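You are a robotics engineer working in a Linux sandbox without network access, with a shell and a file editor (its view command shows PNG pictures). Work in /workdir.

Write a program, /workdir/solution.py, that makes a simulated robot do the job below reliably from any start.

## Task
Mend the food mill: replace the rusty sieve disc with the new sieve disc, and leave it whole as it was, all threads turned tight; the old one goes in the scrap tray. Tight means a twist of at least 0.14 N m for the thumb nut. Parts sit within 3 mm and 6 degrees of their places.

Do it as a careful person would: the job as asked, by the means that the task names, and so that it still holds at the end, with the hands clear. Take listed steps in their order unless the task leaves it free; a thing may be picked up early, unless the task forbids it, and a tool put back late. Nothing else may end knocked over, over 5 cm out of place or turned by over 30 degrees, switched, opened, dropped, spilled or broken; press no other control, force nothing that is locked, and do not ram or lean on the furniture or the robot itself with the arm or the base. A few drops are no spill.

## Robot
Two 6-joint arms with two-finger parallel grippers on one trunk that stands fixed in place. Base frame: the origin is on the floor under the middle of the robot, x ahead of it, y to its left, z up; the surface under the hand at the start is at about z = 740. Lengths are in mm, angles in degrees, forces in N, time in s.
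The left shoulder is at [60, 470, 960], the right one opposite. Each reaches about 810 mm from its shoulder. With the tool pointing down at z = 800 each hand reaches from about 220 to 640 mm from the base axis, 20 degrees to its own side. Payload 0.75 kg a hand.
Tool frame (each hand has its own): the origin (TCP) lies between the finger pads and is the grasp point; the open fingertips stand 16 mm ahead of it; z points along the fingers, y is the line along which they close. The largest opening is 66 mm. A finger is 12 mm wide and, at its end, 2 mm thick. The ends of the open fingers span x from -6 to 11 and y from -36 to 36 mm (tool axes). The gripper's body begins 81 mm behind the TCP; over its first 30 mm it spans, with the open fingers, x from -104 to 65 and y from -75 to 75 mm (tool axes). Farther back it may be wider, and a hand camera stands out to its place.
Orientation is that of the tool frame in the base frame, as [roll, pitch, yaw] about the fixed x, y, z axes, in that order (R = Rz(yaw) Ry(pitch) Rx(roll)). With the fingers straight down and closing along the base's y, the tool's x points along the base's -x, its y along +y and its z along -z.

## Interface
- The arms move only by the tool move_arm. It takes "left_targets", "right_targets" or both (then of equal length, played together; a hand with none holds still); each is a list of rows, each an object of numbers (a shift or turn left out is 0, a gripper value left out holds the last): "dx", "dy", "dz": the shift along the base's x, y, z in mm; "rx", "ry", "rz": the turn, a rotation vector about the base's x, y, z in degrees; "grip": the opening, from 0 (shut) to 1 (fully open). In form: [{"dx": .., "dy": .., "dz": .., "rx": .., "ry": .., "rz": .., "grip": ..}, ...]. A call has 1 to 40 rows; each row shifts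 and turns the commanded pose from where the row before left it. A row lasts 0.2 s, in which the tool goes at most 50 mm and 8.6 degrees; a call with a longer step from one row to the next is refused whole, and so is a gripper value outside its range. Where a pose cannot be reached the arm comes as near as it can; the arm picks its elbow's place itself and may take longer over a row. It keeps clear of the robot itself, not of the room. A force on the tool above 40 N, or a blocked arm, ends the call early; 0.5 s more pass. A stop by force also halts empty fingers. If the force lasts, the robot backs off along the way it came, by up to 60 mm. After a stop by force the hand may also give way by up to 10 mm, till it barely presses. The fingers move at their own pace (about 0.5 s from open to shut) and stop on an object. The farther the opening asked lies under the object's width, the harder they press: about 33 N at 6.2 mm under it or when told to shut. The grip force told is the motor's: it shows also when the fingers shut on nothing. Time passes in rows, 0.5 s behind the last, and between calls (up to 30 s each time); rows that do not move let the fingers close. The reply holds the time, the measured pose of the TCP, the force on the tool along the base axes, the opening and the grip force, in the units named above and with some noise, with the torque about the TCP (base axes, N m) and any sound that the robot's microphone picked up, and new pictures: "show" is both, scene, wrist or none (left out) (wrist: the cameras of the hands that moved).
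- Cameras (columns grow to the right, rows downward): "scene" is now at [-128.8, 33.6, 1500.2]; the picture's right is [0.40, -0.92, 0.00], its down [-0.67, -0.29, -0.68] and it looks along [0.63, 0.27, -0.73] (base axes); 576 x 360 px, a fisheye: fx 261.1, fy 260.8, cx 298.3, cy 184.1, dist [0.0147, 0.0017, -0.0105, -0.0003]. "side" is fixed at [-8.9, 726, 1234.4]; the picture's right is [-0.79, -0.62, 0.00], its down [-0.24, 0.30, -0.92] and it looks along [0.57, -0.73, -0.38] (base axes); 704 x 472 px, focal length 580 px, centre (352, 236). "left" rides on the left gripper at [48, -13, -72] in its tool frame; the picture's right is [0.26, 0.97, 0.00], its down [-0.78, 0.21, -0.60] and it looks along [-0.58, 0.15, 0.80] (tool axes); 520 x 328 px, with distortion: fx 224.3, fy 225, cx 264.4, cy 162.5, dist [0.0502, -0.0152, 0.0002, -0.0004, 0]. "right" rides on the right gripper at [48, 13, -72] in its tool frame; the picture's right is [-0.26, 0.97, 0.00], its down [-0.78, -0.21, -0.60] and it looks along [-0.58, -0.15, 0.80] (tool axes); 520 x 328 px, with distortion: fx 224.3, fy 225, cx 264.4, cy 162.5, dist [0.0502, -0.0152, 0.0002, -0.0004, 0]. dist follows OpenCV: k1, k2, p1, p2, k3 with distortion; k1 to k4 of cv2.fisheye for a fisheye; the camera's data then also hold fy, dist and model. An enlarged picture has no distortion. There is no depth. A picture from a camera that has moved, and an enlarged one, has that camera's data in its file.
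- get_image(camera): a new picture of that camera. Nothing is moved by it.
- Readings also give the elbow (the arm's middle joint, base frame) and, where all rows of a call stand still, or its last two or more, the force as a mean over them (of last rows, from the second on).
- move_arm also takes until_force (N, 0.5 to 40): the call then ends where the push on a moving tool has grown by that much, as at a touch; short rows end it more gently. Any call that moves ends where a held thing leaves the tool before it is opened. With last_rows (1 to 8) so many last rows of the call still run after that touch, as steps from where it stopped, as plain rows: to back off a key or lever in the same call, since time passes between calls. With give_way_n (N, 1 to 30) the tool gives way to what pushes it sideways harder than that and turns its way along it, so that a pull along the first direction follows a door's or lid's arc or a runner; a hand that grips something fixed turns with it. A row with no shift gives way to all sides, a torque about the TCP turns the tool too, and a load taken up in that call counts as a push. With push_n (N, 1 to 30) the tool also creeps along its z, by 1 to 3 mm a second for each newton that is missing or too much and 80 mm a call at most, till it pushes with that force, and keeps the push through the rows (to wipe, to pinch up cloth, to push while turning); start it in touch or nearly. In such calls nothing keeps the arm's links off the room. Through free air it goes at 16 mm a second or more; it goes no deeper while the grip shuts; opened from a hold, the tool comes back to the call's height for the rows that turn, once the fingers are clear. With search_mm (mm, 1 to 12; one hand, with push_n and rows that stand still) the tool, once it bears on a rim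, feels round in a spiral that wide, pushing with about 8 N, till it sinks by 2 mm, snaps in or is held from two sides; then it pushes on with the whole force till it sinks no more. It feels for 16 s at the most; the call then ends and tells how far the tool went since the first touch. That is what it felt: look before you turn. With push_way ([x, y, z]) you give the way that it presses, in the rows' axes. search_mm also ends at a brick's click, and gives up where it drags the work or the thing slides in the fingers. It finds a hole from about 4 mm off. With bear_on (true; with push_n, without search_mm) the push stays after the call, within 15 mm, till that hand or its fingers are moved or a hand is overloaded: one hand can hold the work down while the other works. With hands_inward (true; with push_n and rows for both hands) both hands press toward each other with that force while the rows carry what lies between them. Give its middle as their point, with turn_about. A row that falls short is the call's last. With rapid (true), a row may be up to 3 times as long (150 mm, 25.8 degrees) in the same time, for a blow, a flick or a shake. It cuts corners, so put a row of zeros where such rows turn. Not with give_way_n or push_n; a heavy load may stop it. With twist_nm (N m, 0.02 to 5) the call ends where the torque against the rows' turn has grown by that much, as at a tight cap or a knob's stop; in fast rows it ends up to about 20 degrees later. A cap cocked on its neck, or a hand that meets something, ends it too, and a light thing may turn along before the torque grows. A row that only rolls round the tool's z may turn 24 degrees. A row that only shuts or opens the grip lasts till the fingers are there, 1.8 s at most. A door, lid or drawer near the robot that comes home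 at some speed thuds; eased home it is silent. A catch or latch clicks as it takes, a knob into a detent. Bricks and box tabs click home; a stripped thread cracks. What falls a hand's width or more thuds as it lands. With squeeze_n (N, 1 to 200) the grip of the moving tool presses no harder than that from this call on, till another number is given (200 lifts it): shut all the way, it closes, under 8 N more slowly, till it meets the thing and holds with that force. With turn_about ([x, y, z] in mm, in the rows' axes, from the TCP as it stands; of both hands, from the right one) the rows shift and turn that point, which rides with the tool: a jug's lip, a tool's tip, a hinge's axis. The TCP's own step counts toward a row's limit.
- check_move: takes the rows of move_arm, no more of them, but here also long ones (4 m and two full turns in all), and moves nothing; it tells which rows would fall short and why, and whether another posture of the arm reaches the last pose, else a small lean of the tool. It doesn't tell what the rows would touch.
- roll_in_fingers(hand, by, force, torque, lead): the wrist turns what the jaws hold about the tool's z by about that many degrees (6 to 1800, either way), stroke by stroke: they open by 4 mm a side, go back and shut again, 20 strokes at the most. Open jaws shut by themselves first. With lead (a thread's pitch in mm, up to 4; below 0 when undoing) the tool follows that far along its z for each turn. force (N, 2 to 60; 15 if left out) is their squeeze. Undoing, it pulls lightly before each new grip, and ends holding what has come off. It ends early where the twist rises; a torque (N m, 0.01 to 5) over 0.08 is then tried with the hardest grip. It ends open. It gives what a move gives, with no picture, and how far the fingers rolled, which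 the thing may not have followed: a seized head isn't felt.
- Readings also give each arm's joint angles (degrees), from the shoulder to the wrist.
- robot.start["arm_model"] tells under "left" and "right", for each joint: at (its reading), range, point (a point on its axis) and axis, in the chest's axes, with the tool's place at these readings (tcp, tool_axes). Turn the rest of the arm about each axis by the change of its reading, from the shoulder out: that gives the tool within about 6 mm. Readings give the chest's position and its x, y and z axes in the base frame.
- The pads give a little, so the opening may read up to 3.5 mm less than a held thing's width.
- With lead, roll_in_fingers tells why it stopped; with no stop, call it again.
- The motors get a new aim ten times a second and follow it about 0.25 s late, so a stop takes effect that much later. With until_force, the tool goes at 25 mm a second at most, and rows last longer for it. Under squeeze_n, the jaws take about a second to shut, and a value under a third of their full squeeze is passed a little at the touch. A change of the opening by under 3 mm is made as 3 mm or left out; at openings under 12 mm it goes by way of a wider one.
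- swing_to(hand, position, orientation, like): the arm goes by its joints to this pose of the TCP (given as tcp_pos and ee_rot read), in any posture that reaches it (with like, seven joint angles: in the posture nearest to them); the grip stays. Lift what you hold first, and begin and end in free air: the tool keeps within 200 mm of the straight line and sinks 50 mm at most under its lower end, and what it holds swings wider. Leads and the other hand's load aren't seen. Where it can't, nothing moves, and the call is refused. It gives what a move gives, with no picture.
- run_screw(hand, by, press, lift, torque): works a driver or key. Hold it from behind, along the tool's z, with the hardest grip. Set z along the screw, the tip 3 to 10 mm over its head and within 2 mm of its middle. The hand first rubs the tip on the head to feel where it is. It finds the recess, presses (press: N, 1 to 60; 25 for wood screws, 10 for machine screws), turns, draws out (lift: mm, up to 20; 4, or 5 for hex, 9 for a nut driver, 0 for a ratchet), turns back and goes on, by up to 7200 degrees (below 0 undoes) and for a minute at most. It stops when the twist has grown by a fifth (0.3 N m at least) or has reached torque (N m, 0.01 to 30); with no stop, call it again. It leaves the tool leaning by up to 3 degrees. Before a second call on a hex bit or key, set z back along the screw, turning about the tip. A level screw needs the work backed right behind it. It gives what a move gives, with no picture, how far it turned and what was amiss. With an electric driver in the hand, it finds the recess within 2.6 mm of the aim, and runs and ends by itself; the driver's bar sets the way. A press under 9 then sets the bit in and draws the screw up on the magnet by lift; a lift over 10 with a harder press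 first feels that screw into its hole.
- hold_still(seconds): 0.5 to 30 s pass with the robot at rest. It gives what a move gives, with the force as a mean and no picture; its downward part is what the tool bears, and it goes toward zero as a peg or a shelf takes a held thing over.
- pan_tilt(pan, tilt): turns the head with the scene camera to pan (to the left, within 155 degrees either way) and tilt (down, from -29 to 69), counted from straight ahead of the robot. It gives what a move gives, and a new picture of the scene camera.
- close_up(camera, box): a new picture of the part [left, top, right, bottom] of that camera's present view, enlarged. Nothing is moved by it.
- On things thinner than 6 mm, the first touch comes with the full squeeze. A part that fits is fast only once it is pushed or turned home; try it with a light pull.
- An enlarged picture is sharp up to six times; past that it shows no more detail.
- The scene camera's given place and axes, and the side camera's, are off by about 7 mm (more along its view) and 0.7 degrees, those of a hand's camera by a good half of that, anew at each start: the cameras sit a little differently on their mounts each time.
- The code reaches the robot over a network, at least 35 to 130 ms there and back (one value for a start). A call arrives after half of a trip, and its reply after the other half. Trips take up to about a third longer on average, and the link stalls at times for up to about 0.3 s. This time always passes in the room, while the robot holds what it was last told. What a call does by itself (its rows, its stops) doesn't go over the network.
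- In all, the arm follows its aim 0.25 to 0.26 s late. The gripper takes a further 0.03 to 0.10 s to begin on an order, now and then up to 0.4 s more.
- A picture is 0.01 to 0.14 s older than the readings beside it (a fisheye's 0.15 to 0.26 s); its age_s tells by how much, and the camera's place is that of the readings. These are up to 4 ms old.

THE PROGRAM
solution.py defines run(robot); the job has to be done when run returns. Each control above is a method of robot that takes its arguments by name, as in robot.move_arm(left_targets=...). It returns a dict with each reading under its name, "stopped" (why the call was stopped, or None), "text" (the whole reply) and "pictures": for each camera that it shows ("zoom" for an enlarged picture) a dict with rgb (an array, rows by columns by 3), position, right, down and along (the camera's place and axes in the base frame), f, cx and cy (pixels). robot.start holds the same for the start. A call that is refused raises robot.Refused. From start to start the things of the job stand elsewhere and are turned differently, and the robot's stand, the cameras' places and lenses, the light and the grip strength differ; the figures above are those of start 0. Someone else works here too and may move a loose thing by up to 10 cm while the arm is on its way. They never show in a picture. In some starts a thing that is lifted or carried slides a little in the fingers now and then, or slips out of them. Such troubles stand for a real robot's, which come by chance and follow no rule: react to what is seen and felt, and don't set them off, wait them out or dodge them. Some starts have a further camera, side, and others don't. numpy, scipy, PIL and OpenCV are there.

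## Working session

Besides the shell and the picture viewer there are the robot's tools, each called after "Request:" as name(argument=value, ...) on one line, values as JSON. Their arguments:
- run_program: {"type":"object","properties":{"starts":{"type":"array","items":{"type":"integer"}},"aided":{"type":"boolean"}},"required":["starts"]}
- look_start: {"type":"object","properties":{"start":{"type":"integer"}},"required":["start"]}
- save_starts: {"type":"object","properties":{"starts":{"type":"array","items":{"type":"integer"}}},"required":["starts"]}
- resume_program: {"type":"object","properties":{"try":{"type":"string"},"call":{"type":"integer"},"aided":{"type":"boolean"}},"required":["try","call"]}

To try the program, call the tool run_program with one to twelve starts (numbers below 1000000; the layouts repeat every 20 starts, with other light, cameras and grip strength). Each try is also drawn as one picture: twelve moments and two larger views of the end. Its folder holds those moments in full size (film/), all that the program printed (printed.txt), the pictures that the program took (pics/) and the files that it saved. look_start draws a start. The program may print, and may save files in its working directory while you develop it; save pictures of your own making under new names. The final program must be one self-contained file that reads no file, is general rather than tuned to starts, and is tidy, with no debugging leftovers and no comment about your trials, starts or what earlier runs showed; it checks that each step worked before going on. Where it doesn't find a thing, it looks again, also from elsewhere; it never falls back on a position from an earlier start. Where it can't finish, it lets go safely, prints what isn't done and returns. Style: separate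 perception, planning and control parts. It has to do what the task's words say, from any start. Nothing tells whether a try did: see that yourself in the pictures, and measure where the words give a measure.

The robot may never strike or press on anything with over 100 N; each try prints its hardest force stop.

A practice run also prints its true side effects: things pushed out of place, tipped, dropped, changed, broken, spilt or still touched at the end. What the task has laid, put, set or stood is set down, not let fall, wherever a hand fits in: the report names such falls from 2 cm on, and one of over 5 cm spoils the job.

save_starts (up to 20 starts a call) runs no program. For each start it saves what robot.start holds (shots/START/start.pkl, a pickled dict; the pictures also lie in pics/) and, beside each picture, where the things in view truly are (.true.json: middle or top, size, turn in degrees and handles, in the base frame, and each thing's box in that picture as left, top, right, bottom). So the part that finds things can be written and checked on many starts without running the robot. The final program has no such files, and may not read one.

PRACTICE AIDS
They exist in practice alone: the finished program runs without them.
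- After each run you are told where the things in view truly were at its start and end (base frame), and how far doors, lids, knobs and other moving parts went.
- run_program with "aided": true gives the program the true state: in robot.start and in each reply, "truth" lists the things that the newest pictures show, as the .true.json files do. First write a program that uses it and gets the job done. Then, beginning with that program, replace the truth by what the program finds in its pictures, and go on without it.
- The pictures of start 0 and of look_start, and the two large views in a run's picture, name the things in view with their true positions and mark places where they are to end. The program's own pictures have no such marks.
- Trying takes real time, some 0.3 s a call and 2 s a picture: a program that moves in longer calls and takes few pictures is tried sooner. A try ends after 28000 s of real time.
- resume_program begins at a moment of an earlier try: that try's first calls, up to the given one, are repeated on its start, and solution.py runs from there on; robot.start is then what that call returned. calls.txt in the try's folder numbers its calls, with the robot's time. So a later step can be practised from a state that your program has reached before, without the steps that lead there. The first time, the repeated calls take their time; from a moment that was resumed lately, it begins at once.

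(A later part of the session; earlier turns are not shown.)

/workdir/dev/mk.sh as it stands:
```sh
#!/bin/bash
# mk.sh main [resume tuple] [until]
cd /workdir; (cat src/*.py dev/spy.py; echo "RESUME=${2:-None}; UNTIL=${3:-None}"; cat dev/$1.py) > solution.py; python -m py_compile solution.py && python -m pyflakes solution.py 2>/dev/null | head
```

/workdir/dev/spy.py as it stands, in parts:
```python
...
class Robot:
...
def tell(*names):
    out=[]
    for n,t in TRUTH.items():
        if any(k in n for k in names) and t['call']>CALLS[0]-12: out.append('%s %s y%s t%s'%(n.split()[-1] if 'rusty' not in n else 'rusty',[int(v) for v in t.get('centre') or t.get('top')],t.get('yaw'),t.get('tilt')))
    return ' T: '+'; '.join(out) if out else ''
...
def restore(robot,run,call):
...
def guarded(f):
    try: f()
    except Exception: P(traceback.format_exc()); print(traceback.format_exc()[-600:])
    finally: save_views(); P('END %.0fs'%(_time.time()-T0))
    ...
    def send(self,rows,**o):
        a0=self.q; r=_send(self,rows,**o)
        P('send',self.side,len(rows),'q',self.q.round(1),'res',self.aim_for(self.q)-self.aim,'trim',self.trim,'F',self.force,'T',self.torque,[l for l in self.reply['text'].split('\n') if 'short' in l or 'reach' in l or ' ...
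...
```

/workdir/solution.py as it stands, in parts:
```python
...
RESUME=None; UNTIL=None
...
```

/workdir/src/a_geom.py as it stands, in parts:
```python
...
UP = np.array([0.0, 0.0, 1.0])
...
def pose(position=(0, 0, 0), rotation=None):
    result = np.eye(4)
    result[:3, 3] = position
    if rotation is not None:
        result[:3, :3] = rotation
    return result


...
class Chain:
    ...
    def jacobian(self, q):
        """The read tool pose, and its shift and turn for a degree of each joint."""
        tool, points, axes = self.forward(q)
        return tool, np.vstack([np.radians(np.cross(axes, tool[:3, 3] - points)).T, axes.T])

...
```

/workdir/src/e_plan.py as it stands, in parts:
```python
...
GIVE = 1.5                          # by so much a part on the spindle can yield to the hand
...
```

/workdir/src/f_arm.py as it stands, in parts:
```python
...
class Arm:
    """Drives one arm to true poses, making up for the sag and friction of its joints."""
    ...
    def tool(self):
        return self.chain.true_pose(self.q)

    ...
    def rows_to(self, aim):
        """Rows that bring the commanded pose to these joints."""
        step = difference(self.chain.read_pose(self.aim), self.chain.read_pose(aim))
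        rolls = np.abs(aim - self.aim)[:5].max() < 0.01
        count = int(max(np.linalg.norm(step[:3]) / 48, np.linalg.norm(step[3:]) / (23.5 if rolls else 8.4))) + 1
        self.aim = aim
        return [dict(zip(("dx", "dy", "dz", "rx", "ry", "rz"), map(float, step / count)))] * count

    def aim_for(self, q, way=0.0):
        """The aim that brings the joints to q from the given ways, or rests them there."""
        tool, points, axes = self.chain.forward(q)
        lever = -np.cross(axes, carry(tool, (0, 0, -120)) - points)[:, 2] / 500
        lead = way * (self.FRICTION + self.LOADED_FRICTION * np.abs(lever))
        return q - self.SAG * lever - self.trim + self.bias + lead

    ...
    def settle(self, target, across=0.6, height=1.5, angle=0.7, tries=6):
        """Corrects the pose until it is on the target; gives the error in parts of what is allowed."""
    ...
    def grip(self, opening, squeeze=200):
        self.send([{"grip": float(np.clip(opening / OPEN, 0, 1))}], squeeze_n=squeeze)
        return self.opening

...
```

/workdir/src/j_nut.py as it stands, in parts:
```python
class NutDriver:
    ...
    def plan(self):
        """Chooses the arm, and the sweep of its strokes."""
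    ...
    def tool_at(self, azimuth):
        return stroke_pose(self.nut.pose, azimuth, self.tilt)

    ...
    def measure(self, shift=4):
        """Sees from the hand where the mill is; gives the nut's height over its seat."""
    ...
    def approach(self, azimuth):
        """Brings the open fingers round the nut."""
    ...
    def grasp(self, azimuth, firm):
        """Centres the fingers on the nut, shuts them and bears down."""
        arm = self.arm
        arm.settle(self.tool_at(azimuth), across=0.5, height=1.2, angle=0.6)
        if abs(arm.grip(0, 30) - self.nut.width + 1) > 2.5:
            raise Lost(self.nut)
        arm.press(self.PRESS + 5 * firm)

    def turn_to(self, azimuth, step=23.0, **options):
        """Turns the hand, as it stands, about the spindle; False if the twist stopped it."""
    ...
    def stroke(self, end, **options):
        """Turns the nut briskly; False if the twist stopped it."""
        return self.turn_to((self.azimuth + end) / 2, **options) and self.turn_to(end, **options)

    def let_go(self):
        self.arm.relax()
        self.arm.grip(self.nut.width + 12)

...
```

```bash
cd /workdir; awk '$1>=605 && $1<=640' runs/041_start49/log.txt | cut -c1-200 | head -50; echo ....; awk '$1>=775 && $1<=870' runs/041_start49/log.txt | cut -c1-200 | grep -v "turn_to.*, 6)" | head -90
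```

```text
 605        settle(right, <578.8 -282.7 762.1 y-121.6 l154.0>) -> 0.69 [-0.17 -0.17 -1.04 -0.12  0.05 -0.03]
 606        grip(right, 0) -> 30.80 F[1.8 0.  0.3]
 609          feel_grip(right)
 610            refit(bridge, [V111], arr) -> True s0.65 d[ 0.52  0.42 -1.62 -0.12 -0.28  0.04] <582.4 -279.1 782.4 y-141.4 l0.5>
 610          = feel_grip True 
 610        lift(right) -> None F[ 2.5  0.3 -3.2]
 610    = take right  T: bowl [401, 47, 821] y-102.0 t0; bridge [585, -270, 794] y-140.0 t0
 610    thread_on(right)
 611      STOP move_arm stopped in row 10 (right hand): the held thing left the tool; the commanded pose is now the measured one
 611    !! thread_on Dropped [the bridge is not where it was]
 611  !! install Dropped [the bridge is not where it was]
 611  CHECKPOINT next: find the bridge 626s 463MB
 611  SEATS {'new disc': [0.8, -1.2, 0.6, 0.0], 'paddle': [1.0, 1.0, 1.0, 0.9]}
 611  recover(bridge)
 611    clear_hands()
 613      grip(right, 41.90) -> 41.70 F[ 0.6 -1.  -0.1]
 615    find(bridge)
 621      sightings(bridge, [V113,V114,V115], [<0.0 0.0 0.0 y0.0 l0.0>,<0.0 0.0 15.9 y-1.8 l90.0>,<0.0 0.0 100.6 y0.0 l90.0>,<0.0 0.0 21.9 y180.0 l180.0>]) -> [[<593.4 -286.4 740.0 y48.0 l0.0>,0.67],[
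 621      inspect(bridge)
 625          sightings(bridge, [V116,V117], [<0.0 0.0 0.0 y0.0 l0.0>,<0.0 0.0 15.9 y-1.8 l90.0>,<0.0 0.0 100.6 y0.0 l90.0>,<0.0 0.0 21.9 y180.0 l180.0>], [ 457.02 -422.79  603.6 ], [ 729.83 -149.98  
 625        identify(bridge, [V116,V117]) -> [<595.1 -296.4 740.0 y47.8 l0.0>,0.61] 
 625      = inspect [V116,V117] 
 625    = find [V116,V117] 
 625  FOUND bridge <595.1 -296.4 740.0 y-132.2 l0.0> mid [ 595.12 -296.35  751.  ] astray False in_mill False  T: bowl [401, 47, 821] y-102.0 t0; bridge [598, -287, 751] y-131.0 t0
 625  CHECKPOINT next: put on the bridge 653s 463MB
 625  SEATS {'new disc': [0.8, -1.2, 0.6, 0.0], 'paddle': [1.0, 1.0, 1.0, 0.9]}
 625  install(bridge)
 625    uncover(bridge)
 625    = uncover False 
 625    take(bridge, function)
 625      pick(right, bridge, <3.5 -0.0 21.9 y-0.0 l154.0>)
 626        locate(right, bridge, 8)
 627          refit(bridge, [V118], arr) -> True s0.71 d[-0.12 -0.6   0.16  0.    0.    0.1 ] <595.0 -296.9 740.2 y-132.1 l0.0>
 628        grip(right, 45.90) -> 46.00 F[ 3.1 -0.5 -0.6]
 629        settle(right, <592.7 -299.5 786.1 y-132.1 l154.0>) -> 0.51 [-0.68 -0.36 -0.16  0.05  0.02 -0.11]
 629        locate(right, bridge, 3)
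 630          refit(bridge, [V119], arr) -> True s0.68 d[ 0.11 -0.09 -0.09  0.    0.    0.  ] <595.1 -297.0 740.1 y-132.1 l0.0>
 632        settle(right, <592.8 -299.6 770.0 y-132.1 l154.0>) -> 0.87 [-0.07 -0.86 -1.13 -0.01  0.27  0.18]
 634        settle(right, <592.8 -299.6 762.0 y-132.1 l154.0>) -> 0.75 [ 0.45  0.06  0.09  0.21 -0.01 -0.19]
 635        grip(right, 0) -> 31.20 F[-0.6 -0.2  0.8]
 638          feel_grip(right)
 639            refit(bridge, [V120], arr) -> True s0.65 d[ 1.74  1.13 -1.35  0.05 -0.89 -0.18] <595.7 -295.5 781.6 y-132.1 l0.8>
 639          = feel_grip True 
 639        lift(right) -> None F[-0.8  0.4 -2.8]
 639    = take right  T: bowl [401, 47, 821] y-102.0 t0; bridge [597, -287, 794] y-131.0 t0
 639    thread_on(right)
 640      feel_grip(right)
....
 775      grip(right, 43.90) -> 43.70 F[ 0.4  0.  -0.5]
 776    withdraw(right, thumb nut) -> None F[-1.8 -3.1 -1.4]
 776    locate(right, thumb nut, 3)
 777      refit(food mill, [V152], arr) -> True s0.64 d[-0.05  0.13  0.    0.    0.   -0.05] <388.5 -3.5 740.0 y-103.1 l0.0>
 777      refit(thumb nut, [V152], arr) -> True s0.64 d[-0.81 -0.32 -1.23 -0.06 -0.4   0.2 ] <388.8 -2.9 890.8 y-63.2 l0.9>
 777  = install None  T: bowl [401, 47, 821] y-102.0 t0; nut [387, 3, 900] y125.0 t0
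 777  CHECKPOINT next: turn the thumb nut tight 758s 463MB
 777  SEATS {'new disc': [0.8, -1.2, 0.6, 0.0], 'paddle': [1.0, 1.0, 1.0, 0.9], 'bridge': [1.6, -0.7, 0.5, 0.3], 'crank': [0.9, -1.3, 4.0, 1.2], 'thumb nut': [0.6, 4.8, 0.9, 0.0]}
 777  tighten()
 777    screw_on()
 777      approach(210)
 779          refit(food mill, [V153], arr) -> True s0.72 d[ 0.35  0.1   0.    0.    0.   -3.39] <388.9 -3.4 740.0 y-106.5 l0.0>
 779          refit(thumb nut, [V153], arr) -> True s0.52 d[0.02 0.02 1.18 0.   0.   0.  ] <388.9 -3.4 891.9 y-66.5 l0.0>
 779        measure(8) -> 5.94  T: bowl [401, 47, 821] y-102.0 t0; crank [365, -15, 883] y-142.0 t3; nut [387, 3, 900] y125.0 t0
 780        grip(right, 41.90) -> 43.70 F[6.3 9.1 1.5]
 781        settle(right, <388.9 -3.4 926.4 y30.0 l180.0>) -> 0.83 [ 0.15 -0.04 -2.49 -0.45  0.15 -0.06]
 782        settle(right, <388.9 -3.4 911.4 y30.0 l180.0>) -> 0.14 [ 0.05 -0.1   0.27 -0.12 -0.06 -0.04]
 783        refit(food mill, [V154], arr) -> True s0.67 d[-0.26 -0.13  0.    0.    0.   -0.04] <388.6 -3.5 740.0 y-106.5 l0.0>
 783        refit(thumb nut, [V154], arr) -> True s0.56 d[ 0.06 -0.01  0.29  0.    0.    0.  ] <388.7 -3.5 892.2 y-66.5 l0.0>
 783      measure() -> 6.23  T: bowl [401, 47, 821] y-102.0 t0; crank [365, -15, 883] y-142.0 t3; nut [387, 3, 900] y125.0 t0
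 783      settle(right, <388.7 -3.5 911.7 y30.0 l180.0>) -> 0.61 [-0.17 -0.26  0.56 -0.12 -0.06 -0.04]
 784      grip(right, 0, 30) -> 28.90 F[2.7 4.8 4.8]
 785      press(right, 7.00) -> None F[0.2 2.  9.3]
 786      turn_to(55.00) -> True az55.3 F[1.9 1.7 5.2] Tz0.02
 787        STOP move_arm stopped in row 7 (right hand): the torque grew by the amount asked; the commanded pose is now the measured one
 787      turn_to(-100) -> False az-55.6 F[2.4 2.3 3.4] Tz-0.03
 789      grip(right, 41.90) -> 41.70 F[1.2 2.4 1.1]
 790      turn_to(210) -> True az210.6 F[ 0.6  0.2 -1. ] Tz-0.02
 791        refit(food mill, [V155], arr) -> True s0.66 d[-2.15 -3.22  0.    0.    0.   -0.12] <386.4 -6.7 740.0 y-106.6 l0.0>
 791        refit(thumb nut, [V155], arr) -> True s0.58 d[ 0.1   0.02 -0.7   0.    0.    0.  ] <386.5 -6.7 891.5 y-66.6 l0.0>
 791      measure() -> 5.53  T: bowl [399, 44, 821] y-102.0 t0; crank [363, -18, 883] y-142.0 t3; nut [385, 0, 899] y-140.0 t0
 793      settle(right, <386.5 -6.7 911.0 y30.0 l180.0>) -> 0.56 [-0.15 -0.04 -0.46  0.18 -0.24 -0.13]
 794      grip(right, 0, 30) -> 28.10 F[2.9 5.1 4. ]
 796      press(right, 12.00) -> None F[ 1.9  5.4 15.6]
 796      creep(-100)
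 823      = creep False 
 825      grip(right, 41.90) -> 42.10 F[-2.  -3.1 -1.6]
 826      turn_to(210) -> True az209.8 F[-2.6 -4.2 -2.6] Tz-0.02
 827        refit(food mill, [V156], arr) -> True s0.67 d[-3.02 -4.13  0.    0.    0.    2.24] <383.4 -10.9 740.0 y-104.4 l0.0>
 827        refit(thumb nut, [V156], arr) -> True s0.54 d[ 0.05  0.01 -0.69  0.    0.    0.  ] <383.5 -10.8 890.8 y-64.4 l0.0>
 827      measure() -> 4.84  T: bowl [397, 39, 821] y-104.0 t0; crank [360, -23, 883] y-141.0 t4; nut [382, -5, 898] y-96.0 t0
 829      settle(right, <383.5 -10.8 910.3 y30.0 l180.0>) -> 0.95 [ 0.08  0.15 -1.14 -0.1   0.29  0.27]
 830      grip(right, 0, 30) -> 28.50 F[-1.1 -0.5 -0.7]
 831      press(right, 7.00) -> None F[2.9 4.7 6.6]
 832      turn_to(54.86) -> True az55.2 F[3.6 4.4 7.7] Tz0.08
 833      turn_to(-100) -> True az-99.7 F[2.8 3.7 5.5] Tz0.06
 835      grip(right, 41.90) -> 41.70 F[ 0.8  0.8 -0.6]
 836      turn_to(210) -> True az209.9 F[1.7 3.8 1.4] Tz0.01
 837        refit(food mill, [V157], arr) -> True s0.34 d[-2.01 -0.45  0.    0.    0.   -2.43] <381.4 -11.3 740.0 y-106.8 l0.0>
 837        refit(thumb nut, [V157], arr) -> False s0.13 d[-0.02 -0.    1.38  0.    0.    0.  ] <381.4 -11.3 890.8 y-66.8 l0.0>
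 837      !! measure Lost [the thumb nut is not where it was]
 837    !! screw_on Lost [the thumb nut is not where it was]
 837  !! tighten Lost [the thumb nut is not where it was]
 837  CHECKPOINT next: find the thumb nut 833s 463MB
 837  SEATS {'new disc': [0.8, -1.2, 0.6, 0.0], 'paddle': [1.0, 1.0, 1.0, 0.9], 'bridge': [1.6, -0.7, 0.5, 0.3], 'crank': [0.9, -1.3, 4.0, 1.2], 'thumb nut': [0.0, 4.8, 0.0, 0.0]}
 837  recover(thumb nut)
 837    clear_hands()
 839      grip(right, 41.90) -> 41.70 F[-3.1 -3.7 -1.4]
 840    find(thumb nut)
 840      peer(thumb nut)
 849        refit(food mill, [V158], arr) -> True s0.62 d[ 0.09 -5.66  0.    0.    0.    1.54] <381.5 -17.0 740.0 y-105.3 l0.0>
 849        anchor(V158) -> None s0.63 d[-0.02 -0.03 -0.04]
 849        anchor(V159) -> None s0.71 d[ 0.12  0.05 -0.01]
 849        anchor(V160) -> None s0.69 d[ 0.03  0.63 -0.16]
 849        anchor(V161) -> None s0.62 d[0.05 0.44 0.18]
 849        refit(food mill, [V158,V159,V160,V161], arr) -> True s0.66 d[ 0.02  0.    0.    0.    0.   -0.13] <381.5 -17.0 740.0 y-105.4 l0.0>
 849        fit_on_spindle(paddle, [V158,V159,V160,V161]) -> [<381.7 -16.5 777.1 y-106.6 l0.2>,0.41] 
 849          fit_on_spindle(thumb nut, [V158,V159,V160,V161], [0,4,8,12]) -> [<381.4 -17.1 889.3 y-65.7 l1.0>,0.61] 
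 849        search_bowl(thumb nut, [V158,V159,V160,V161]) -> True 
 849      = peer [V158,V159,V160,V161] 
 849    = find [V158,V159,V160,V161] 
 849  FOUND thumb nut <381.4 -17.1 889.3 y-65.7 l1.0> mid [381.24 -17.04 897.1 ] astray False in_mill True  T: bowl [397, 34, 821] y-105.0 t0; nut [381, -10, 897] y-46.0 t0
 849  CHECKPOINT next: turn the thumb nut tight 852s 472MB
 849  SEATS {'new disc': [0.8, -1.2, 0.6, 0.0], 'paddle': [0.5, 0.1, 0.2, -1.1], 'bridge': [1.6, -0.7, 0.5, 0.3], 'crank': [0.9, -1.3, 4.0, 1.2], 'thumb nut': [0.2, 3.3, 1.0, 0.0]}
 849  tighten()
 849    screw_on()
 849      approach(210)
 851          refit(food mill, [V162], arr) -> True s0.73 d[ 0.64  0.37  0.    0.    0.   -3.54] <382.2 -16.6 740.0 y-109.0 l0.0>
 851          refit(thumb nut, [V162], arr) -> True s0.57 d[0.06 0.07 1.02 0.   0.   0.  ] <382.2 -16.5 890.3 y-69.0 l0.0>
 851        measure(8) -> 4.27  T: bowl [397, 34, 821] y-105.0 t0; crank [359, -28, 883] y-141.0 t4; nut [381, -10, 897] y-46.0 t0
 852        grip(right, 41.90) -> 41.70 F[-3.6 -5.5 -1.5]
 853        settle(right, <382.2 -16.5 924.8 y30.0 l180.0>) -> 0.58 [ 0.22 -0.53 -1.52  0.14  0.13  0.02]
 855        settle(right, <382.2 -16.5 909.8 y30.0 l180.0>) -> 0.85 [ 0.67  0.53  0.39  0.27 -0.12 -0.07]
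 856        refit(food mill, [V163], arr) -> True s0.68 d[-0.07 -0.11  0.    0.    0.   -1.07] <382.1 -16.7 740.0 y-110.0 l0.0>
 856        refit(thumb nut, [V163], arr) -> True s0.57 d[ 0.07  0.01 -0.25  0.    0.    0.  ] <382.2 -16.7 890.0 y-70.0 l0.0>
 856      measure() -> 4.03  T: bowl [397, 34, 821] y-105.0 t0; crank [359, -28, 883] y-141.0 t4; nut [381, -10, 897] y-46.0 t0
 861      settle(right, <382.2 -16.7 909.5 y30.0 l180.0>) -> 0.66 [-0.19 -0.27 -0.54 -0.01  0.08  0.14]
 862      grip(right, 0, 30) -> 28.10 F[-1.4 -1.9 -0.7]
 863      press(right, 7.00) -> None F[2.  3.6 6.5]
 864      turn_to(54.93) -> True az55.2 F[ 0.9 -0.4  6. ] Tz0.06
```

```bash
cd /workdir/dev; cat offline.py | head -40; cat > t1.py <<'E'
import pickle,sys
sys.path.insert(0,'/workdir')
exec(open('offline.py').read())
import numpy as np
np.set_printoptions(precision=2,suppress=True)
E
grep -n "def jacobian" -A14 ../src/a_geom.py; grep -n CHECKPOINT ../runs/041_start49/log.txt | head -3
```

```text
from cases import *
def team_at(run,call):
    S=pickle.load(open(f'/workdir/runs/{run}/states.pkl','rb')); st=S[max(c for c in S if c<=call)]
    sc,by=scene_at(run,call); r=type('R',(),{})(); r.start=start(int(run.split('start')[1])); T=Team(r,sc)
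    for a,d in zip(T.arms,st['arms']):
        a.chain.__dict__.update(d['chain']); a.trim=d['trim']; a.q=d.get('q',d['aim']-(a.aim_for(d['aim'])-d['aim'])); a.load=by.get(d['load']); a.grasp=d['grasp']; a.opening=d.get('opening',a.load.width if a.load else 42)
    return T,sc
163:    def jacobian(self, q):
164-        """The read tool pose, and its shift and turn for a degree of each joint."""
165-        tool, points, axes = self.forward(q)
166-        return tool, np.vstack([np.radians(np.cross(axes, tool[:3, 3] - points)).T, axes.T])
167-
168-    def fused(self, q, read):
169-        """Joint readings sharpened by the reading of the tool's pose."""
170-        tool, jacobian = self.jacobian(q)
171-        weight = np.array([0.1, 0.1, 0.1, 0.07, 0.07, 0.07]) ** -2
172-        normal = jacobian.T @ (weight[:, None] * jacobian) + np.eye(6) / 0.05 ** 2
173-        return q + np.linalg.solve(normal, jacobian.T @ (weight * difference(tool, read)))
174-
175-    def read_joints(self, target, q):
176-        """Joint readings near q that go with a read tool pose, or None."""
177-        q = np.array(q, float)
1:   0  CHECKPOINT next: find the things 1s 152MB
23:  68  CHECKPOINT next: take off the thumb nut 190s 258MB
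188: 261  CHECKPOINT next: find the thumb nut 373s 258MB
```

```bash
cd /workdir/dev; cat > m_press.py <<'E'
def run(robot):
    robot=Robot(robot); job=JOB[0]=restore(robot,*RESUME[:2])
    def go():
        d=job.driver; d.plan(); arm=d.arm; start=d.azimuths[0]; d.approach(start); d.measure()
        out=arm.tool[:3,3]-arm.chain.shoulder; out[2]=0; out/=np.linalg.norm(out); print(arm.side,out,arm.q)
        for k in (0,0.3,0.6,0,0.3,0.6,0,0.3,0.6):
            arm.settle(d.tool_at(start), across=0.5, height=1.2, angle=0.6); arm.grip(0,30)
            give=-arm.GIVE[:,None]*np.degrees(arm.chain.jacobian(arm.q)[1][:3]).T/1000
            f0=arm.force.copy(); q0=arm.q.copy(); t0=arm.tool[:3,3].copy()
            for n in range(3):
                arm.bias=give@(10*(UP-k*out)); arm.send(arm.rows_to(arm.aim_for(arm.q))+[{}]*2)
                print(k,'f0',f0.round(1),'F',arm.force.round(1),'rad %.1f'%(arm.force@out),'dq',(arm.q-q0).round(2),'dt',(arm.tool[:3,3]-t0).round(1),'T',arm.torque)
            d.let_go(); d.measure(); print('   ',job.scene.bowl.pose[:2,3].round(1),tell('bowl'))
    guarded(go)
E
cd ..; bash dev/mk.sh m_press "('041_start49',68)"
```

```text
(no output)
```

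Request:
resume_program(try="041_start49", call=68, aided=true)

```text
start 49: the program ran to its end; ended at 306 s after 107 calls; force stops 0; side effects: none; picture: runs/042_start49/film.png
truly, at the start (base frame, mm): food mill bowl middle [413.0, 56.0, 821.0], turned -91.0 degrees; sieve disc middle [423.0, -216.0, 753.0], turned 178.0 degrees; mill paddle middle [408.0, -2.0, 821.0], turned -91.0 degrees; mill bridge middle [408.0, 9.0, 843.0], turned -91.0 degrees; mill crank middle [390.0, -12.0, 883.0], turned -131.0 degrees; thumb nut middle [408.0, 9.0, 894.0], turned -91.0 degrees; rusty sieve disc middle [408.0, 9.0, 786.0], turned -91.0 degrees; scrap tray top [425.0, 295.0, 744.0], turned -90.0 degrees; leaflet middle [664.0, 68.0, 873.0], turned -85.0 degrees; scrap tray middle [425.0, 295.0, 752.0], turned -90.0 degrees
truly, at the end (base frame, mm): food mill bowl middle [413.0, 54.0, 821.0], turned -91.0 degrees; sieve disc middle [423.0, -216.0, 753.0], turned 178.0 degrees; mill paddle middle [408.0, -4.0, 821.0], turned -91.0 degrees; mill bridge middle [408.0, 7.0, 843.0], turned -91.0 degrees; mill crank middle [390.0, -15.0, 883.0], turned -129.0 degrees; thumb nut middle [408.0, 7.0, 894.0], turned -91.0 degrees; rusty sieve disc middle [408.0, 7.0, 786.0], turned -91.0 degrees; scrap tray top [425.0, 295.0, 744.0], turned -90.0 degrees; leaflet middle [664.0, 68.0, 873.0], turned -85.0 degrees; scrap tray middle [425.0, 295.0, 752.0], turned -90.0 degrees
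.  ] dt [ 0.1 -0.1 -0.3] T [ 0.07  0.07 -0.05]
0 f0 [ 1.5 -0.2  0.7] F [ 4.7 -4.4 13.7] rad 6.3 dq [-0.01  0.03 -0.   -0.   -0.02 -0.  ] dt [ 0.1  0.  -0.3] T [ 0.06  0.09 -0.06]
    [409.2   2. ]  T: bowl [413, 55, 821] y-91.0 t0
0.3 f0 [-3.7  4.2 -0.7] F [-6.1  5.7  8.3] rad -8.2 dq [ 0.05 -0.05  0.15 -0.02 -0.24 -0.09] dt [-0.1 -0.5 -0.3] T [-0.05  0.    0.  ]
0.3 f0 [-3.7  4.2 -0.7] F [-5.2  5.5  7.6] rad -7.5 dq [ 0.08 -0.02  0.1  -0.11 -0.2  -0.07] dt [-0.1 -0.5 -0.3] T [-0.05  0.02  0.02]
0.3 f0 [-3.7  4.2 -0.7] F [-5.   5.9  8.3] rad -7.7 dq [ 0.08 -0.02  0.1  -0.11 -0.2  -0.07] dt [-0.1 -0.5 -0.3] T [-0.11  0.03 -0.03]
    [408.9   1.5]  T: bowl [413, 54, 821] y-91.0 t0
0.6 f0 [0.7 0.7 0.3] F [ 0.8  1.2 16.6] rad -0.5 dq [-0.03 -0.15  0.33  0.   -0.41 -0.19] dt [ 0.5 -0.1 -0.2] T [ 0.29  0.25 -0.09]
0.6 f0 [0.7 0.7 0.3] F [-2.9  4.9 17. ] rad -5.7 dq [-0.02 -0.16  0.35 -0.   -0.46 -0.32] dt [ 0.5 -0.3 -0.2] T [ 0.31  0.27 -0.13]
0.6 f0 [0.7 0.7 0.3] F [-1.3  1.5 17.7] rad -2.0 dq [-0.02 -0.31  0.64 -0.02 -0.75 -0.32] dt [ 0.6 -0.4 -0.2] T [ 0.34  0.3  -0.19]
    [409.1   1.4]  T: bowl [413, 54, 821] y-91.0 t0
0 f0 [-4.4  4.5 -0.7] F [-0.3  0.3  3.4] rad -0.4 dq [-0.01 -0.32  0.7   0.   -0.65 -0.32] dt [ 0.1 -0.1 -0.5] T [-0.29 -0.28 -0.02]
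0 f0 [-4.4  4.5 -0.7] F [  8.1 -10.5  13.8] rad 13.3 dq [ 0.02 -0.51  1.08 -0.01 -1.03 -0.49] dt [ 0.1 -0.3 -0.6] T [ 0.18  0.06 -0.05]
0 f0 [-4.4  4.5 -0.7] F [ 3.1 -3.8  9.1] rad 4.9 dq [ 0.01 -0.56  1.17 -0.02 -1.07 -0.53] dt [ 0.1 -0.2 -0.6] T [ 0.05 -0.06 -0.06]
    [408.7   1.2]  T: bowl [413, 54, 821] y-91.0 t0
0.3 f0 [ 6.1 -6.2  6.4] F [ 3.9 -2.8 15.9] rad 4.6 dq [ 0.   -0.45  0.91 -0.02 -0.82 -0.26] dt [ 0.1  0.  -0.3] T [ 0.11  0.15 -0.06]
0.3 f0 [ 6.1 -6.2  6.4] F [ 2.6 -3.7 15.6] rad 4.5 dq [ 0.   -0.45  0.91 -0.02 -0.82 -0.36] dt [ 0.1  0.  -0.3] T [ 0.08  0.15 -0.06]
0.3 f0 [ 6.1 -6.2  6.4] F [ 2.7 -3.2 15. ] rad 4.2 dq [ 0.   -0.49  1.   -0.02 -0.9  -0.36] dt [ 0.1  0.  -0.3] T [ 0.15  0.12 -0.08]
    [408.8   1.2]  T: bowl [413, 54, 821] y-91.0 t0
0.6 f0 [ 3.7 -5.2  1.8] F [ 0.   1.  14.2] rad -0.8 dq [-0.01 -0.42  0.87  0.   -0.82 -0.19] dt [ 0.2 -0.1 -0.3] T [ 0.23  0.25 -0.09]
0.6 f0 [ 3.7 -5.2  1.8] F [ 0.9  1.3 15.5] rad -0.5 dq [ 0.   -0.47  0.98  0.01 -0.93 -0.3 ] dt [ 0.1 -0.2 -0.4] T [ 0.22  0.29 -0.1 ]
0.6 f0 [ 3.7 -5.2  1.8] F [ 0.   0.5 16.1] rad -0.4 dq [-0.   -0.49  1.02  0.01 -0.99 -0.36] dt [ 0.2 -0.2 -0.4] T [ 0.24  0.27 -0.15]
    [408.7   1. ]  T: bowl [413, 54, 821] y-91.0 t0
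```

```bash
cd /workdir/dev; head -12 ../runs/042_start49/printed.txt | cut -c1-200; cat > m_press.py <<'E'
K=[0]
def _press(self,force):
    out=self.tool[:3,3]-self.chain.shoulder; out[2]=0; out/=np.linalg.norm(out)
    newton=-self.GIVE*np.degrees(self.chain.jacobian(self.q)[1][:3].T@(UP-K[0]*out))/1000
    asked=force
    for _ in range(4):
        self.bias=asked*newton
        if not self.send(self.rows_to(self.aim_for(self.q))+[{}]*2) or self.force[2]>force-2: break
        asked+=min(force-self.force[2],0.4*force)
Arm.press=_press
def run(robot):
    robot=Robot(robot); job=JOB[0]=restore(robot,*RESUME[:2])
    def go():
        d=job.driver; d.plan(); arm=d.arm; start,end=d.azimuths[0],d.azimuths[-1]; d.approach(start); d.measure()
        out=arm.tool[:3,3]-arm.chain.shoulder; out[2]=0; out/=np.linalg.norm(out); side=np.cross(UP,out); print(arm.side,out,arm.q,d.tilt,start,end)
        d.grasp(start,True); d.turn_to(start+40,4); d.stroke(end); d.let_go(); d.turn_to(start); d.measure()
        d.grasp(start,False); d.stroke(end); d.let_go(); d.turn_to(start); d.measure()
        for k in (0,0.3,0.6,0,0.3,0.6):
            K[0]=k
            for a,b in ((start,end),(end,start)):
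                if a==end: d.turn_to(end); d.measure()
                p0=job.scene.bowl.pose[:3,3].copy(); Fs=[]
                for n in range(2):
                    d.grasp(a,False); Fs.append(arm.force); d.stroke(b); Fs.append(arm.force); d.let_go(); d.turn_to(a); d.measure()
                dp=job.scene.bowl.pose[:3,3]-p0; F=np.mean(Fs,0)
                print(k,'un' if a==start else 'on','rad %.1f side %.1f  F rad %.1f side %.1f z %.1f'%(dp@out,dp@side,F@out,F@side,F[2]),tell('bowl'))
            d.turn_to(start); d.measure()
    guarded(go)
E
cd ..; bash dev/mk.sh m_press "('041_start49',68)"
```

```text
left [ 0.6 -0.8  0. ] [ 49.33  48.93  42.29  10.61  85.57 -75.01]
0 f0 [ 3.4 -3.7  1.4] F [-2.1  1.5  6.8] rad -2.5 dq [-0.    0.07 -0.12  0.01  0.1   0.  ] dt [-0.   0.  -0.1] T [-0.26 -0.15  0.03]
0 f0 [ 3.4 -3.7  1.4] F [-1.9  2.2  7.5] rad -2.9 dq [-0.    0.07 -0.12  0.01  0.1   0.  ] dt [-0.   0.  -0.1] T [-0.22 -0.11  0.  ]
0 f0 [ 3.4 -3.7  1.4] F [-1.2  0.9  7.3] rad -1.4 dq [-0.    0.08 -0.11  0.01  0.1   0.  ] dt [-0.   0.  -0.2] T [-0.24 -0.15  0.01]
    [409.2   2.9]  T: bowl [413, 56, 821] y-91.0 t0
0.3 f0 [ 3.3 -3.2  4.1] F [-4.7  5.1  8.6] rad -6.9 dq [-0.01 -0.01  0.07  0.   -0.03 -0.1 ] dt [-0.   0.1 -0.2] T [ 0.06  0.02 -0.01]
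0.3 f0 [ 3.3 -3.2  4.1] F [-0.4  0.2 12.3] rad -0.4 dq [-0.01  0.04 -0.03  0.    0.   -0.1 ] dt [ 0.1 -0.  -0.2] T [0.18 0.11 0.03]
0.3 f0 [ 3.3 -3.2  4.1] F [-7.7  9.   7.4] rad -11.8 dq [-0.   -0.01  0.06  0.   -0.04 -0.1 ] dt [-0.   0.  -0.2] T [0.02 0.01 0.02]
    [409.1   2.5]  T: bowl [413, 55, 821] y-91.0 t0
0.6 f0 [-1.8  2.1 -0.2] F [ 1.   1.6 16.3] rad -0.7 dq [-0.   -0.48  1.02 -0.02 -0.99 -0.13] dt [ 0.3 -0.1 -0.5] T [ 0.28  0.33 -0.23]
0.6 f0 [-1.8  2.1 -0.2] F [-0.5  0.8 15.9] rad -0.9 dq [-0.   -0.55  1.14 -0.02 -1.08 -0.14] dt [ 0.3 -0.1 -0.5] T [ 0.29  0.28 -0.2 ]
0.6 f0 [-1.8  2.1 -0.2] F [-2.6  4.1 12.7] rad -4.8 dq [ 0.02 -0.56  1.13 -0.09 -1.1  -0.12] dt [ 0.3 -0.2 -0.4] T [ 0.34  0.31 -0.21]
```

Request:
resume_program(try="041_start49", call=68, aided=true)

```text
start 49: the program ran to its end; ended at 952 s after 383 calls; force stops 0; side effects: none; picture: runs/043_start49/film.png
truly, at the start (base frame, mm): food mill bowl middle [413.0, 56.0, 821.0], turned -91.0 degrees; sieve disc middle [423.0, -216.0, 753.0], turned 178.0 degrees; mill paddle middle [408.0, -2.0, 821.0], turned -91.0 degrees; mill bridge middle [408.0, 9.0, 843.0], turned -91.0 degrees; mill crank middle [390.0, -12.0, 883.0], turned -131.0 degrees; thumb nut middle [408.0, 9.0, 894.0], turned -91.0 degrees; rusty sieve disc middle [408.0, 9.0, 786.0], turned -91.0 degrees; scrap tray top [425.0, 295.0, 744.0], turned -90.0 degrees; leaflet middle [664.0, 68.0, 873.0], turned -85.0 degrees; scrap tray middle [425.0, 295.0, 752.0], turned -90.0 degrees
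truly, at the end (base frame, mm): food mill bowl middle [399.0, 39.0, 821.0], turned -89.0 degrees; sieve disc middle [423.0, -216.0, 753.0], turned 178.0 degrees; mill paddle middle [396.0, -19.0, 821.0], turned -89.0 degrees; mill bridge middle [395.0, -7.0, 843.0], turned -89.0 degrees; mill crank middle [380.0, -31.0, 883.0], turned -123.0 degrees; thumb nut middle [396.0, -7.0, 895.0], turned -144.0 degrees; rusty sieve disc middle [396.0, -7.0, 786.0], turned -89.0 degrees; scrap tray top [425.0, 295.0, 744.0], turned -90.0 degrees; leaflet middle [664.0, 68.0, 873.0], turned -85.0 degrees; scrap tray middle [425.0, 295.0, 752.0], turned -90.0 degrees
left [ 0.6 -0.8  0. ] [ 49.34  48.79  42.94  10.48  85.04 -75.1 ] 8 -130 30
0 un rad -0.5 side -3.2  F rad 10.8 side -0.8 z 9.9  T: bowl [406, 53, 821] y-91.0 t0
0 on rad -0.7 side -1.9  F rad 5.6 side -0.9 z 6.9  T: bowl [405, 53, 821] y-92.0 t0
0.3 un rad -0.2 side -0.3  F rad 5.7 side -0.6 z 9.8  T: bowl [405, 52, 821] y-93.0 t0
0.3 on rad -0.4 side -1.1  F rad 2.7 side 0.2 z 10.5  T: bowl [404, 52, 821] y-93.0 t0
0.6 un rad 0.9 side -0.6  F rad -5.6 side -1.0 z 12.9  T: bowl [405, 51, 821] y-93.0 t0
0.6 on rad 0.7 side -0.9  F rad -5.6 side -0.4 z 8.1  T: bowl [404, 50, 821] y-93.0 t0
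0 un rad -0.1 side 1.0  F rad 9.3 side -1.0 z 9.1  T: bowl [404, 51, 821] y-93.0 t0
0 on rad -0.1 side -0.4  F rad 2.2 side -0.5 z 9.4  T: bowl [404, 51, 821] y-93.0 t0
0.3 un rad 0.1 side -0.7  F rad -3.1 side 0.0 z 7.6  T: bowl [404, 50, 821] y-93.0 t0
0.3 on rad -0.5 side -0.9  F rad 4.9 side 0.3 z 12.4  T: bowl [403, 50, 821] y-93.0 t0
0.6 un rad 6.0 side -4.0  F rad -9.1 side -0.7 z 8.5  T: bowl [401, 43, 821] y-90.0 t0
0.6 on rad 2.7 side -3.1  F rad -1.2 side 0.3 z 11.3  T: bowl [399, 39, 821] y-89.0 t0
```

```bash
cd /workdir; sed -i 's/for k in (0,0.3,0.6,0,0.3,0.6)/for k in (0,0.2,0.4,0,0.2,0.4,0,0.2,0.4)/' dev/m_press.py; bash dev/mk.sh m_press "('041_start43',68)"
```

```text
(no output)
```

Request:
resume_program(try="041_start43", call=68, aided=true)

```text
start 43: the program ran to its end; ended at 1004 s after 454 calls; force stops 0; side effects: none; picture: runs/044_start43/film.png
truly, at the start (base frame, mm): food mill bowl middle [392.0, -95.0, 821.0], turned -116.0 degrees; sieve disc middle [369.0, -344.0, 753.0], turned -85.0 degrees; mill paddle middle [363.0, -145.0, 821.0], turned -116.0 degrees; mill bridge middle [368.0, -135.0, 843.0], turned -116.0 degrees; mill crank middle [342.0, -147.0, 883.0], turned -156.0 degrees; thumb nut middle [368.0, -135.0, 894.0], turned -116.0 degrees; rusty sieve disc middle [368.0, -135.0, 786.0], turned -116.0 degrees; scrap tray top [525.0, 195.0, 744.0], turned -90.0 degrees; leaflet middle [687.0, -173.0, 873.0], turned -91.0 degrees; scrap tray middle [525.0, 195.0, 752.0], turned -90.0 degrees
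truly, at the end (base frame, mm): food mill bowl middle [392.0, -106.0, 821.0], turned -119.0 degrees; sieve disc middle [369.0, -344.0, 753.0], turned -85.0 degrees; mill paddle middle [359.0, -155.0, 821.0], turned -119.0 degrees; mill bridge middle [364.0, -146.0, 843.0], turned -119.0 degrees; mill crank middle [340.0, -158.0, 883.0], turned -153.0 degrees; thumb nut middle [365.0, -145.0, 896.0], turned 125.0 degrees; rusty sieve disc middle [365.0, -144.0, 786.0], turned -119.0 degrees; scrap tray top [525.0, 195.0, 744.0], turned -90.0 degrees; scrap tray middle [525.0, 195.0, 752.0], turned -90.0 degrees; leaflet middle [687.0, -173.0, 873.0], turned -91.0 degrees
right [0.67 0.75 0.  ] [ 48.03  22.71  88.51   0.22  66.62 149.51] 0 -100 200
0 un rad -0.7 side -0.5  F rad 4.1 side 0.6 z 8.7  T: bowl [390, -96, 821] y-116.0 t0
0 on rad -0.9 side -0.4  F rad 4.6 side 0.1 z 6.7  T: bowl [390, -97, 821] y-116.0 t0
0.2 un rad -0.0 side -0.0  F rad 0.0 side -0.5 z 6.4  T: bowl [390, -97, 821] y-116.0 t0
0.2 on rad -0.4 side -1.1  F rad 0.7 side -0.3 z 8.0  T: bowl [391, -98, 821] y-117.0 t0
0.4 un rad -0.1 side 0.3  F rad -3.2 side 0.4 z 7.9  T: bowl [390, -99, 821] y-117.0 t0
0.4 on rad 0.3 side 0.1  F rad -2.2 side 0.2 z 6.8  T: bowl [390, -98, 821] y-117.0 t0
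0 un rad 0.0 side 0.3  F rad 5.5 side 0.1 z 8.3  T: bowl [390, -98, 821] y-117.0 t0
0 on rad -0.4 side 0.0  F rad 4.2 side -0.2 z 6.8  T: bowl [390, -99, 821] y-117.0 t0
0.2 un rad 0.7 side -1.7  F rad 0.4 side -0.6 z 7.0  T: bowl [391, -99, 821] y-116.0 t0
0.2 on rad -0.3 side -0.1  F rad 0.7 side 0.3 z 9.2  T: bowl [391, -99, 821] y-117.0 t0
0.4 un rad -0.2 side 0.1  F rad -3.9 side 0.3 z 11.7  T: bowl [391, -99, 821] y-116.0 t0
0.4 on rad 0.2 side 0.3  F rad -2.1 side -0.0 z 8.9  T: bowl [391, -99, 821] y-116.0 t0
0 un rad -1.5 side 0.5  F rad 5.0 side -0.4 z 8.6  T: bowl [390, -100, 821] y-117.0 t0
0 on rad -2.0 side -2.7  F rad 3.6 side -0.0 z 5.3  T: bowl [393, -105, 821] y-119.0 t0
0.2 un rad -0.6 side -0.0  F rad 1.7 side 0.1 z 8.9  T: bowl [392, -105, 821] y-119.0 t0
0.2 on rad -1.1 side -0.6  F rad -0.4 side -0.3 z 6.3  T: bowl [392, -106, 821] y-120.0 t0
0.4 un rad -0.0 side -0.2  F rad -4.3 side 0.3 z 8.8  T: bowl [392, -106, 821] y-119.0 t0
0.4 on rad -0.2 side 0.1  F rad -2.0 side 0.9 z 8.2  T: bowl [392, -106, 821] y-119.0 t0
```

```bash
cd /workdir; cat dev/ed.py; sed -n 1,135p src/a_geom.py
```

```text
def sub(f,a,b,n=1):
    s=open('/workdir/src/'+f.removesuffix('.py')+'.py').read(); assert a in s,(f,a); open('/workdir/src/'+f.removesuffix('.py')+'.py','w').write(s.replace(a,b,n))
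def between(f,a,b,new):
    s=open('/workdir/src/'+f.removesuffix('.py')+'.py').read(); i=s.index(a); j=s.index(b,i) if b else len(s); open('/workdir/src/'+f.removesuffix('.py')+'.py','w').write(s[:i]+new+s[j:])
import itertools

import cv2
import numpy as np
from scipy.spatial import ConvexHull
from scipy.spatial.transform import Rotation

# =============================================================================
# Geometry. Lengths in mm, angles in degrees, poses are 4 x 4 matrices.
# =============================================================================

BENCH = 740.0                       # height of the bench top
UP = np.array([0.0, 0.0, 1.0])


class Trouble(Exception):
    """A step that could not be done."""


class Lost(Trouble):
    """A thing is not where it was last seen."""

    def __init__(self, thing):
        super().__init__(f"the {thing.name} is not where it was")
        self.thing = thing


class Dropped(Lost):
    """A part has left the fingers."""


class Stuck(Lost):
    """A part does not come off, or does not go on."""


def turn(vector):
    """Rotation matrix of a rotation vector."""
    return cv2.Rodrigues(np.radians(np.asarray(vector, float)))[0]


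def turn_of(matrix):
    """Rotation vector of a rotation matrix."""
    return np.degrees(Rotation.from_matrix(matrix).as_rotvec())


def pose(position=(0, 0, 0), rotation=None):
    result = np.eye(4)
    result[:3, 3] = position
    if rotation is not None:
        result[:3, :3] = rotation
    return result


def upright(x, y, z, yaw=0.0):
    return pose((x, y, z), turn((0, 0, yaw)))


def inverse(t):
    return pose(-t[:3, :3].T @ t[:3, 3], t[:3, :3].T)


def carry(t, points):
    """Points moved by a pose."""
    return np.asarray(points, float) @ t[:3, :3].T + t[:3, 3]


def shifted(t, shift):
    return pose(t[:3, 3] + shift, t[:3, :3])


def raised(t, height):
    return shifted(t, height * UP)


def difference(start, end):
    """Shift and rotation vector, in base axes, from one pose to another."""
    return np.r_[end[:3, 3] - start[:3, 3], turn_of(end[:3, :3] @ start[:3, :3].T)]


def displaced(t, step):
    return pose(t[:3, 3] + step[:3], turn(step[3:]) @ t[:3, :3])


def yaw_of(t):
    return np.degrees(np.arctan2(t[1, 0], t[0, 0]))


def lean_of(t):
    return np.degrees(np.arccos(np.clip(t[2, 2], -1, 1)))


def wrap(angle, period=360.0):
    return (angle + period / 2) % period - period / 2


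def heading(azimuth):
    return np.array([np.cos(np.radians(azimuth)), np.sin(np.radians(azimuth)), 0.0])


def azimuth_of(vector):
    return np.degrees(np.arctan2(vector[1], vector[0]))


def unit(vectors):
    return vectors / np.maximum(np.linalg.norm(vectors, axis=-1, keepdims=True), 1e-9)


def hand_axes(azimuth, tilt, roll=0.0):
    """Tool axes with the fingers leaning from straight down toward an azimuth.

    Without roll the hand's camera hangs on the lower side, looking that way.
    """
    return (turn((0, 0, azimuth)) @ turn((0, -tilt, 0)) @ np.diag([-1.0, 1.0, -1.0])
            @ turn((0, 0, roll)))


def picture_pose(picture):
    axes = np.array([picture["right"], picture["down"], picture["along"]], float).T
    return pose(picture["position"], Rotation.from_matrix(axes).as_matrix())


def cross_matrix(v):
    """For rows of vectors, the matrices that take the cross product with them."""
    return np.cross(v[:, None, :], -np.eye(3))


class Chain:
    """Kinematics of one arm: as the motors read it, and as calibrated."""

    JOINTS = [0, 1, 3, 4, 5, 6]
    # Calibration: joint zeros (6), base shift (3) and tilt (2), camera shift and turn (6).
    SPREAD = np.array([1.5, 1.5, 1.5, 3, 3, 3, 3, 3, 10, 1, 1, 3, 3, 3, 0.3, 0.3, 0.3])

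    def __init__(self, start, side):
        model = start["arm_model"][side]
```

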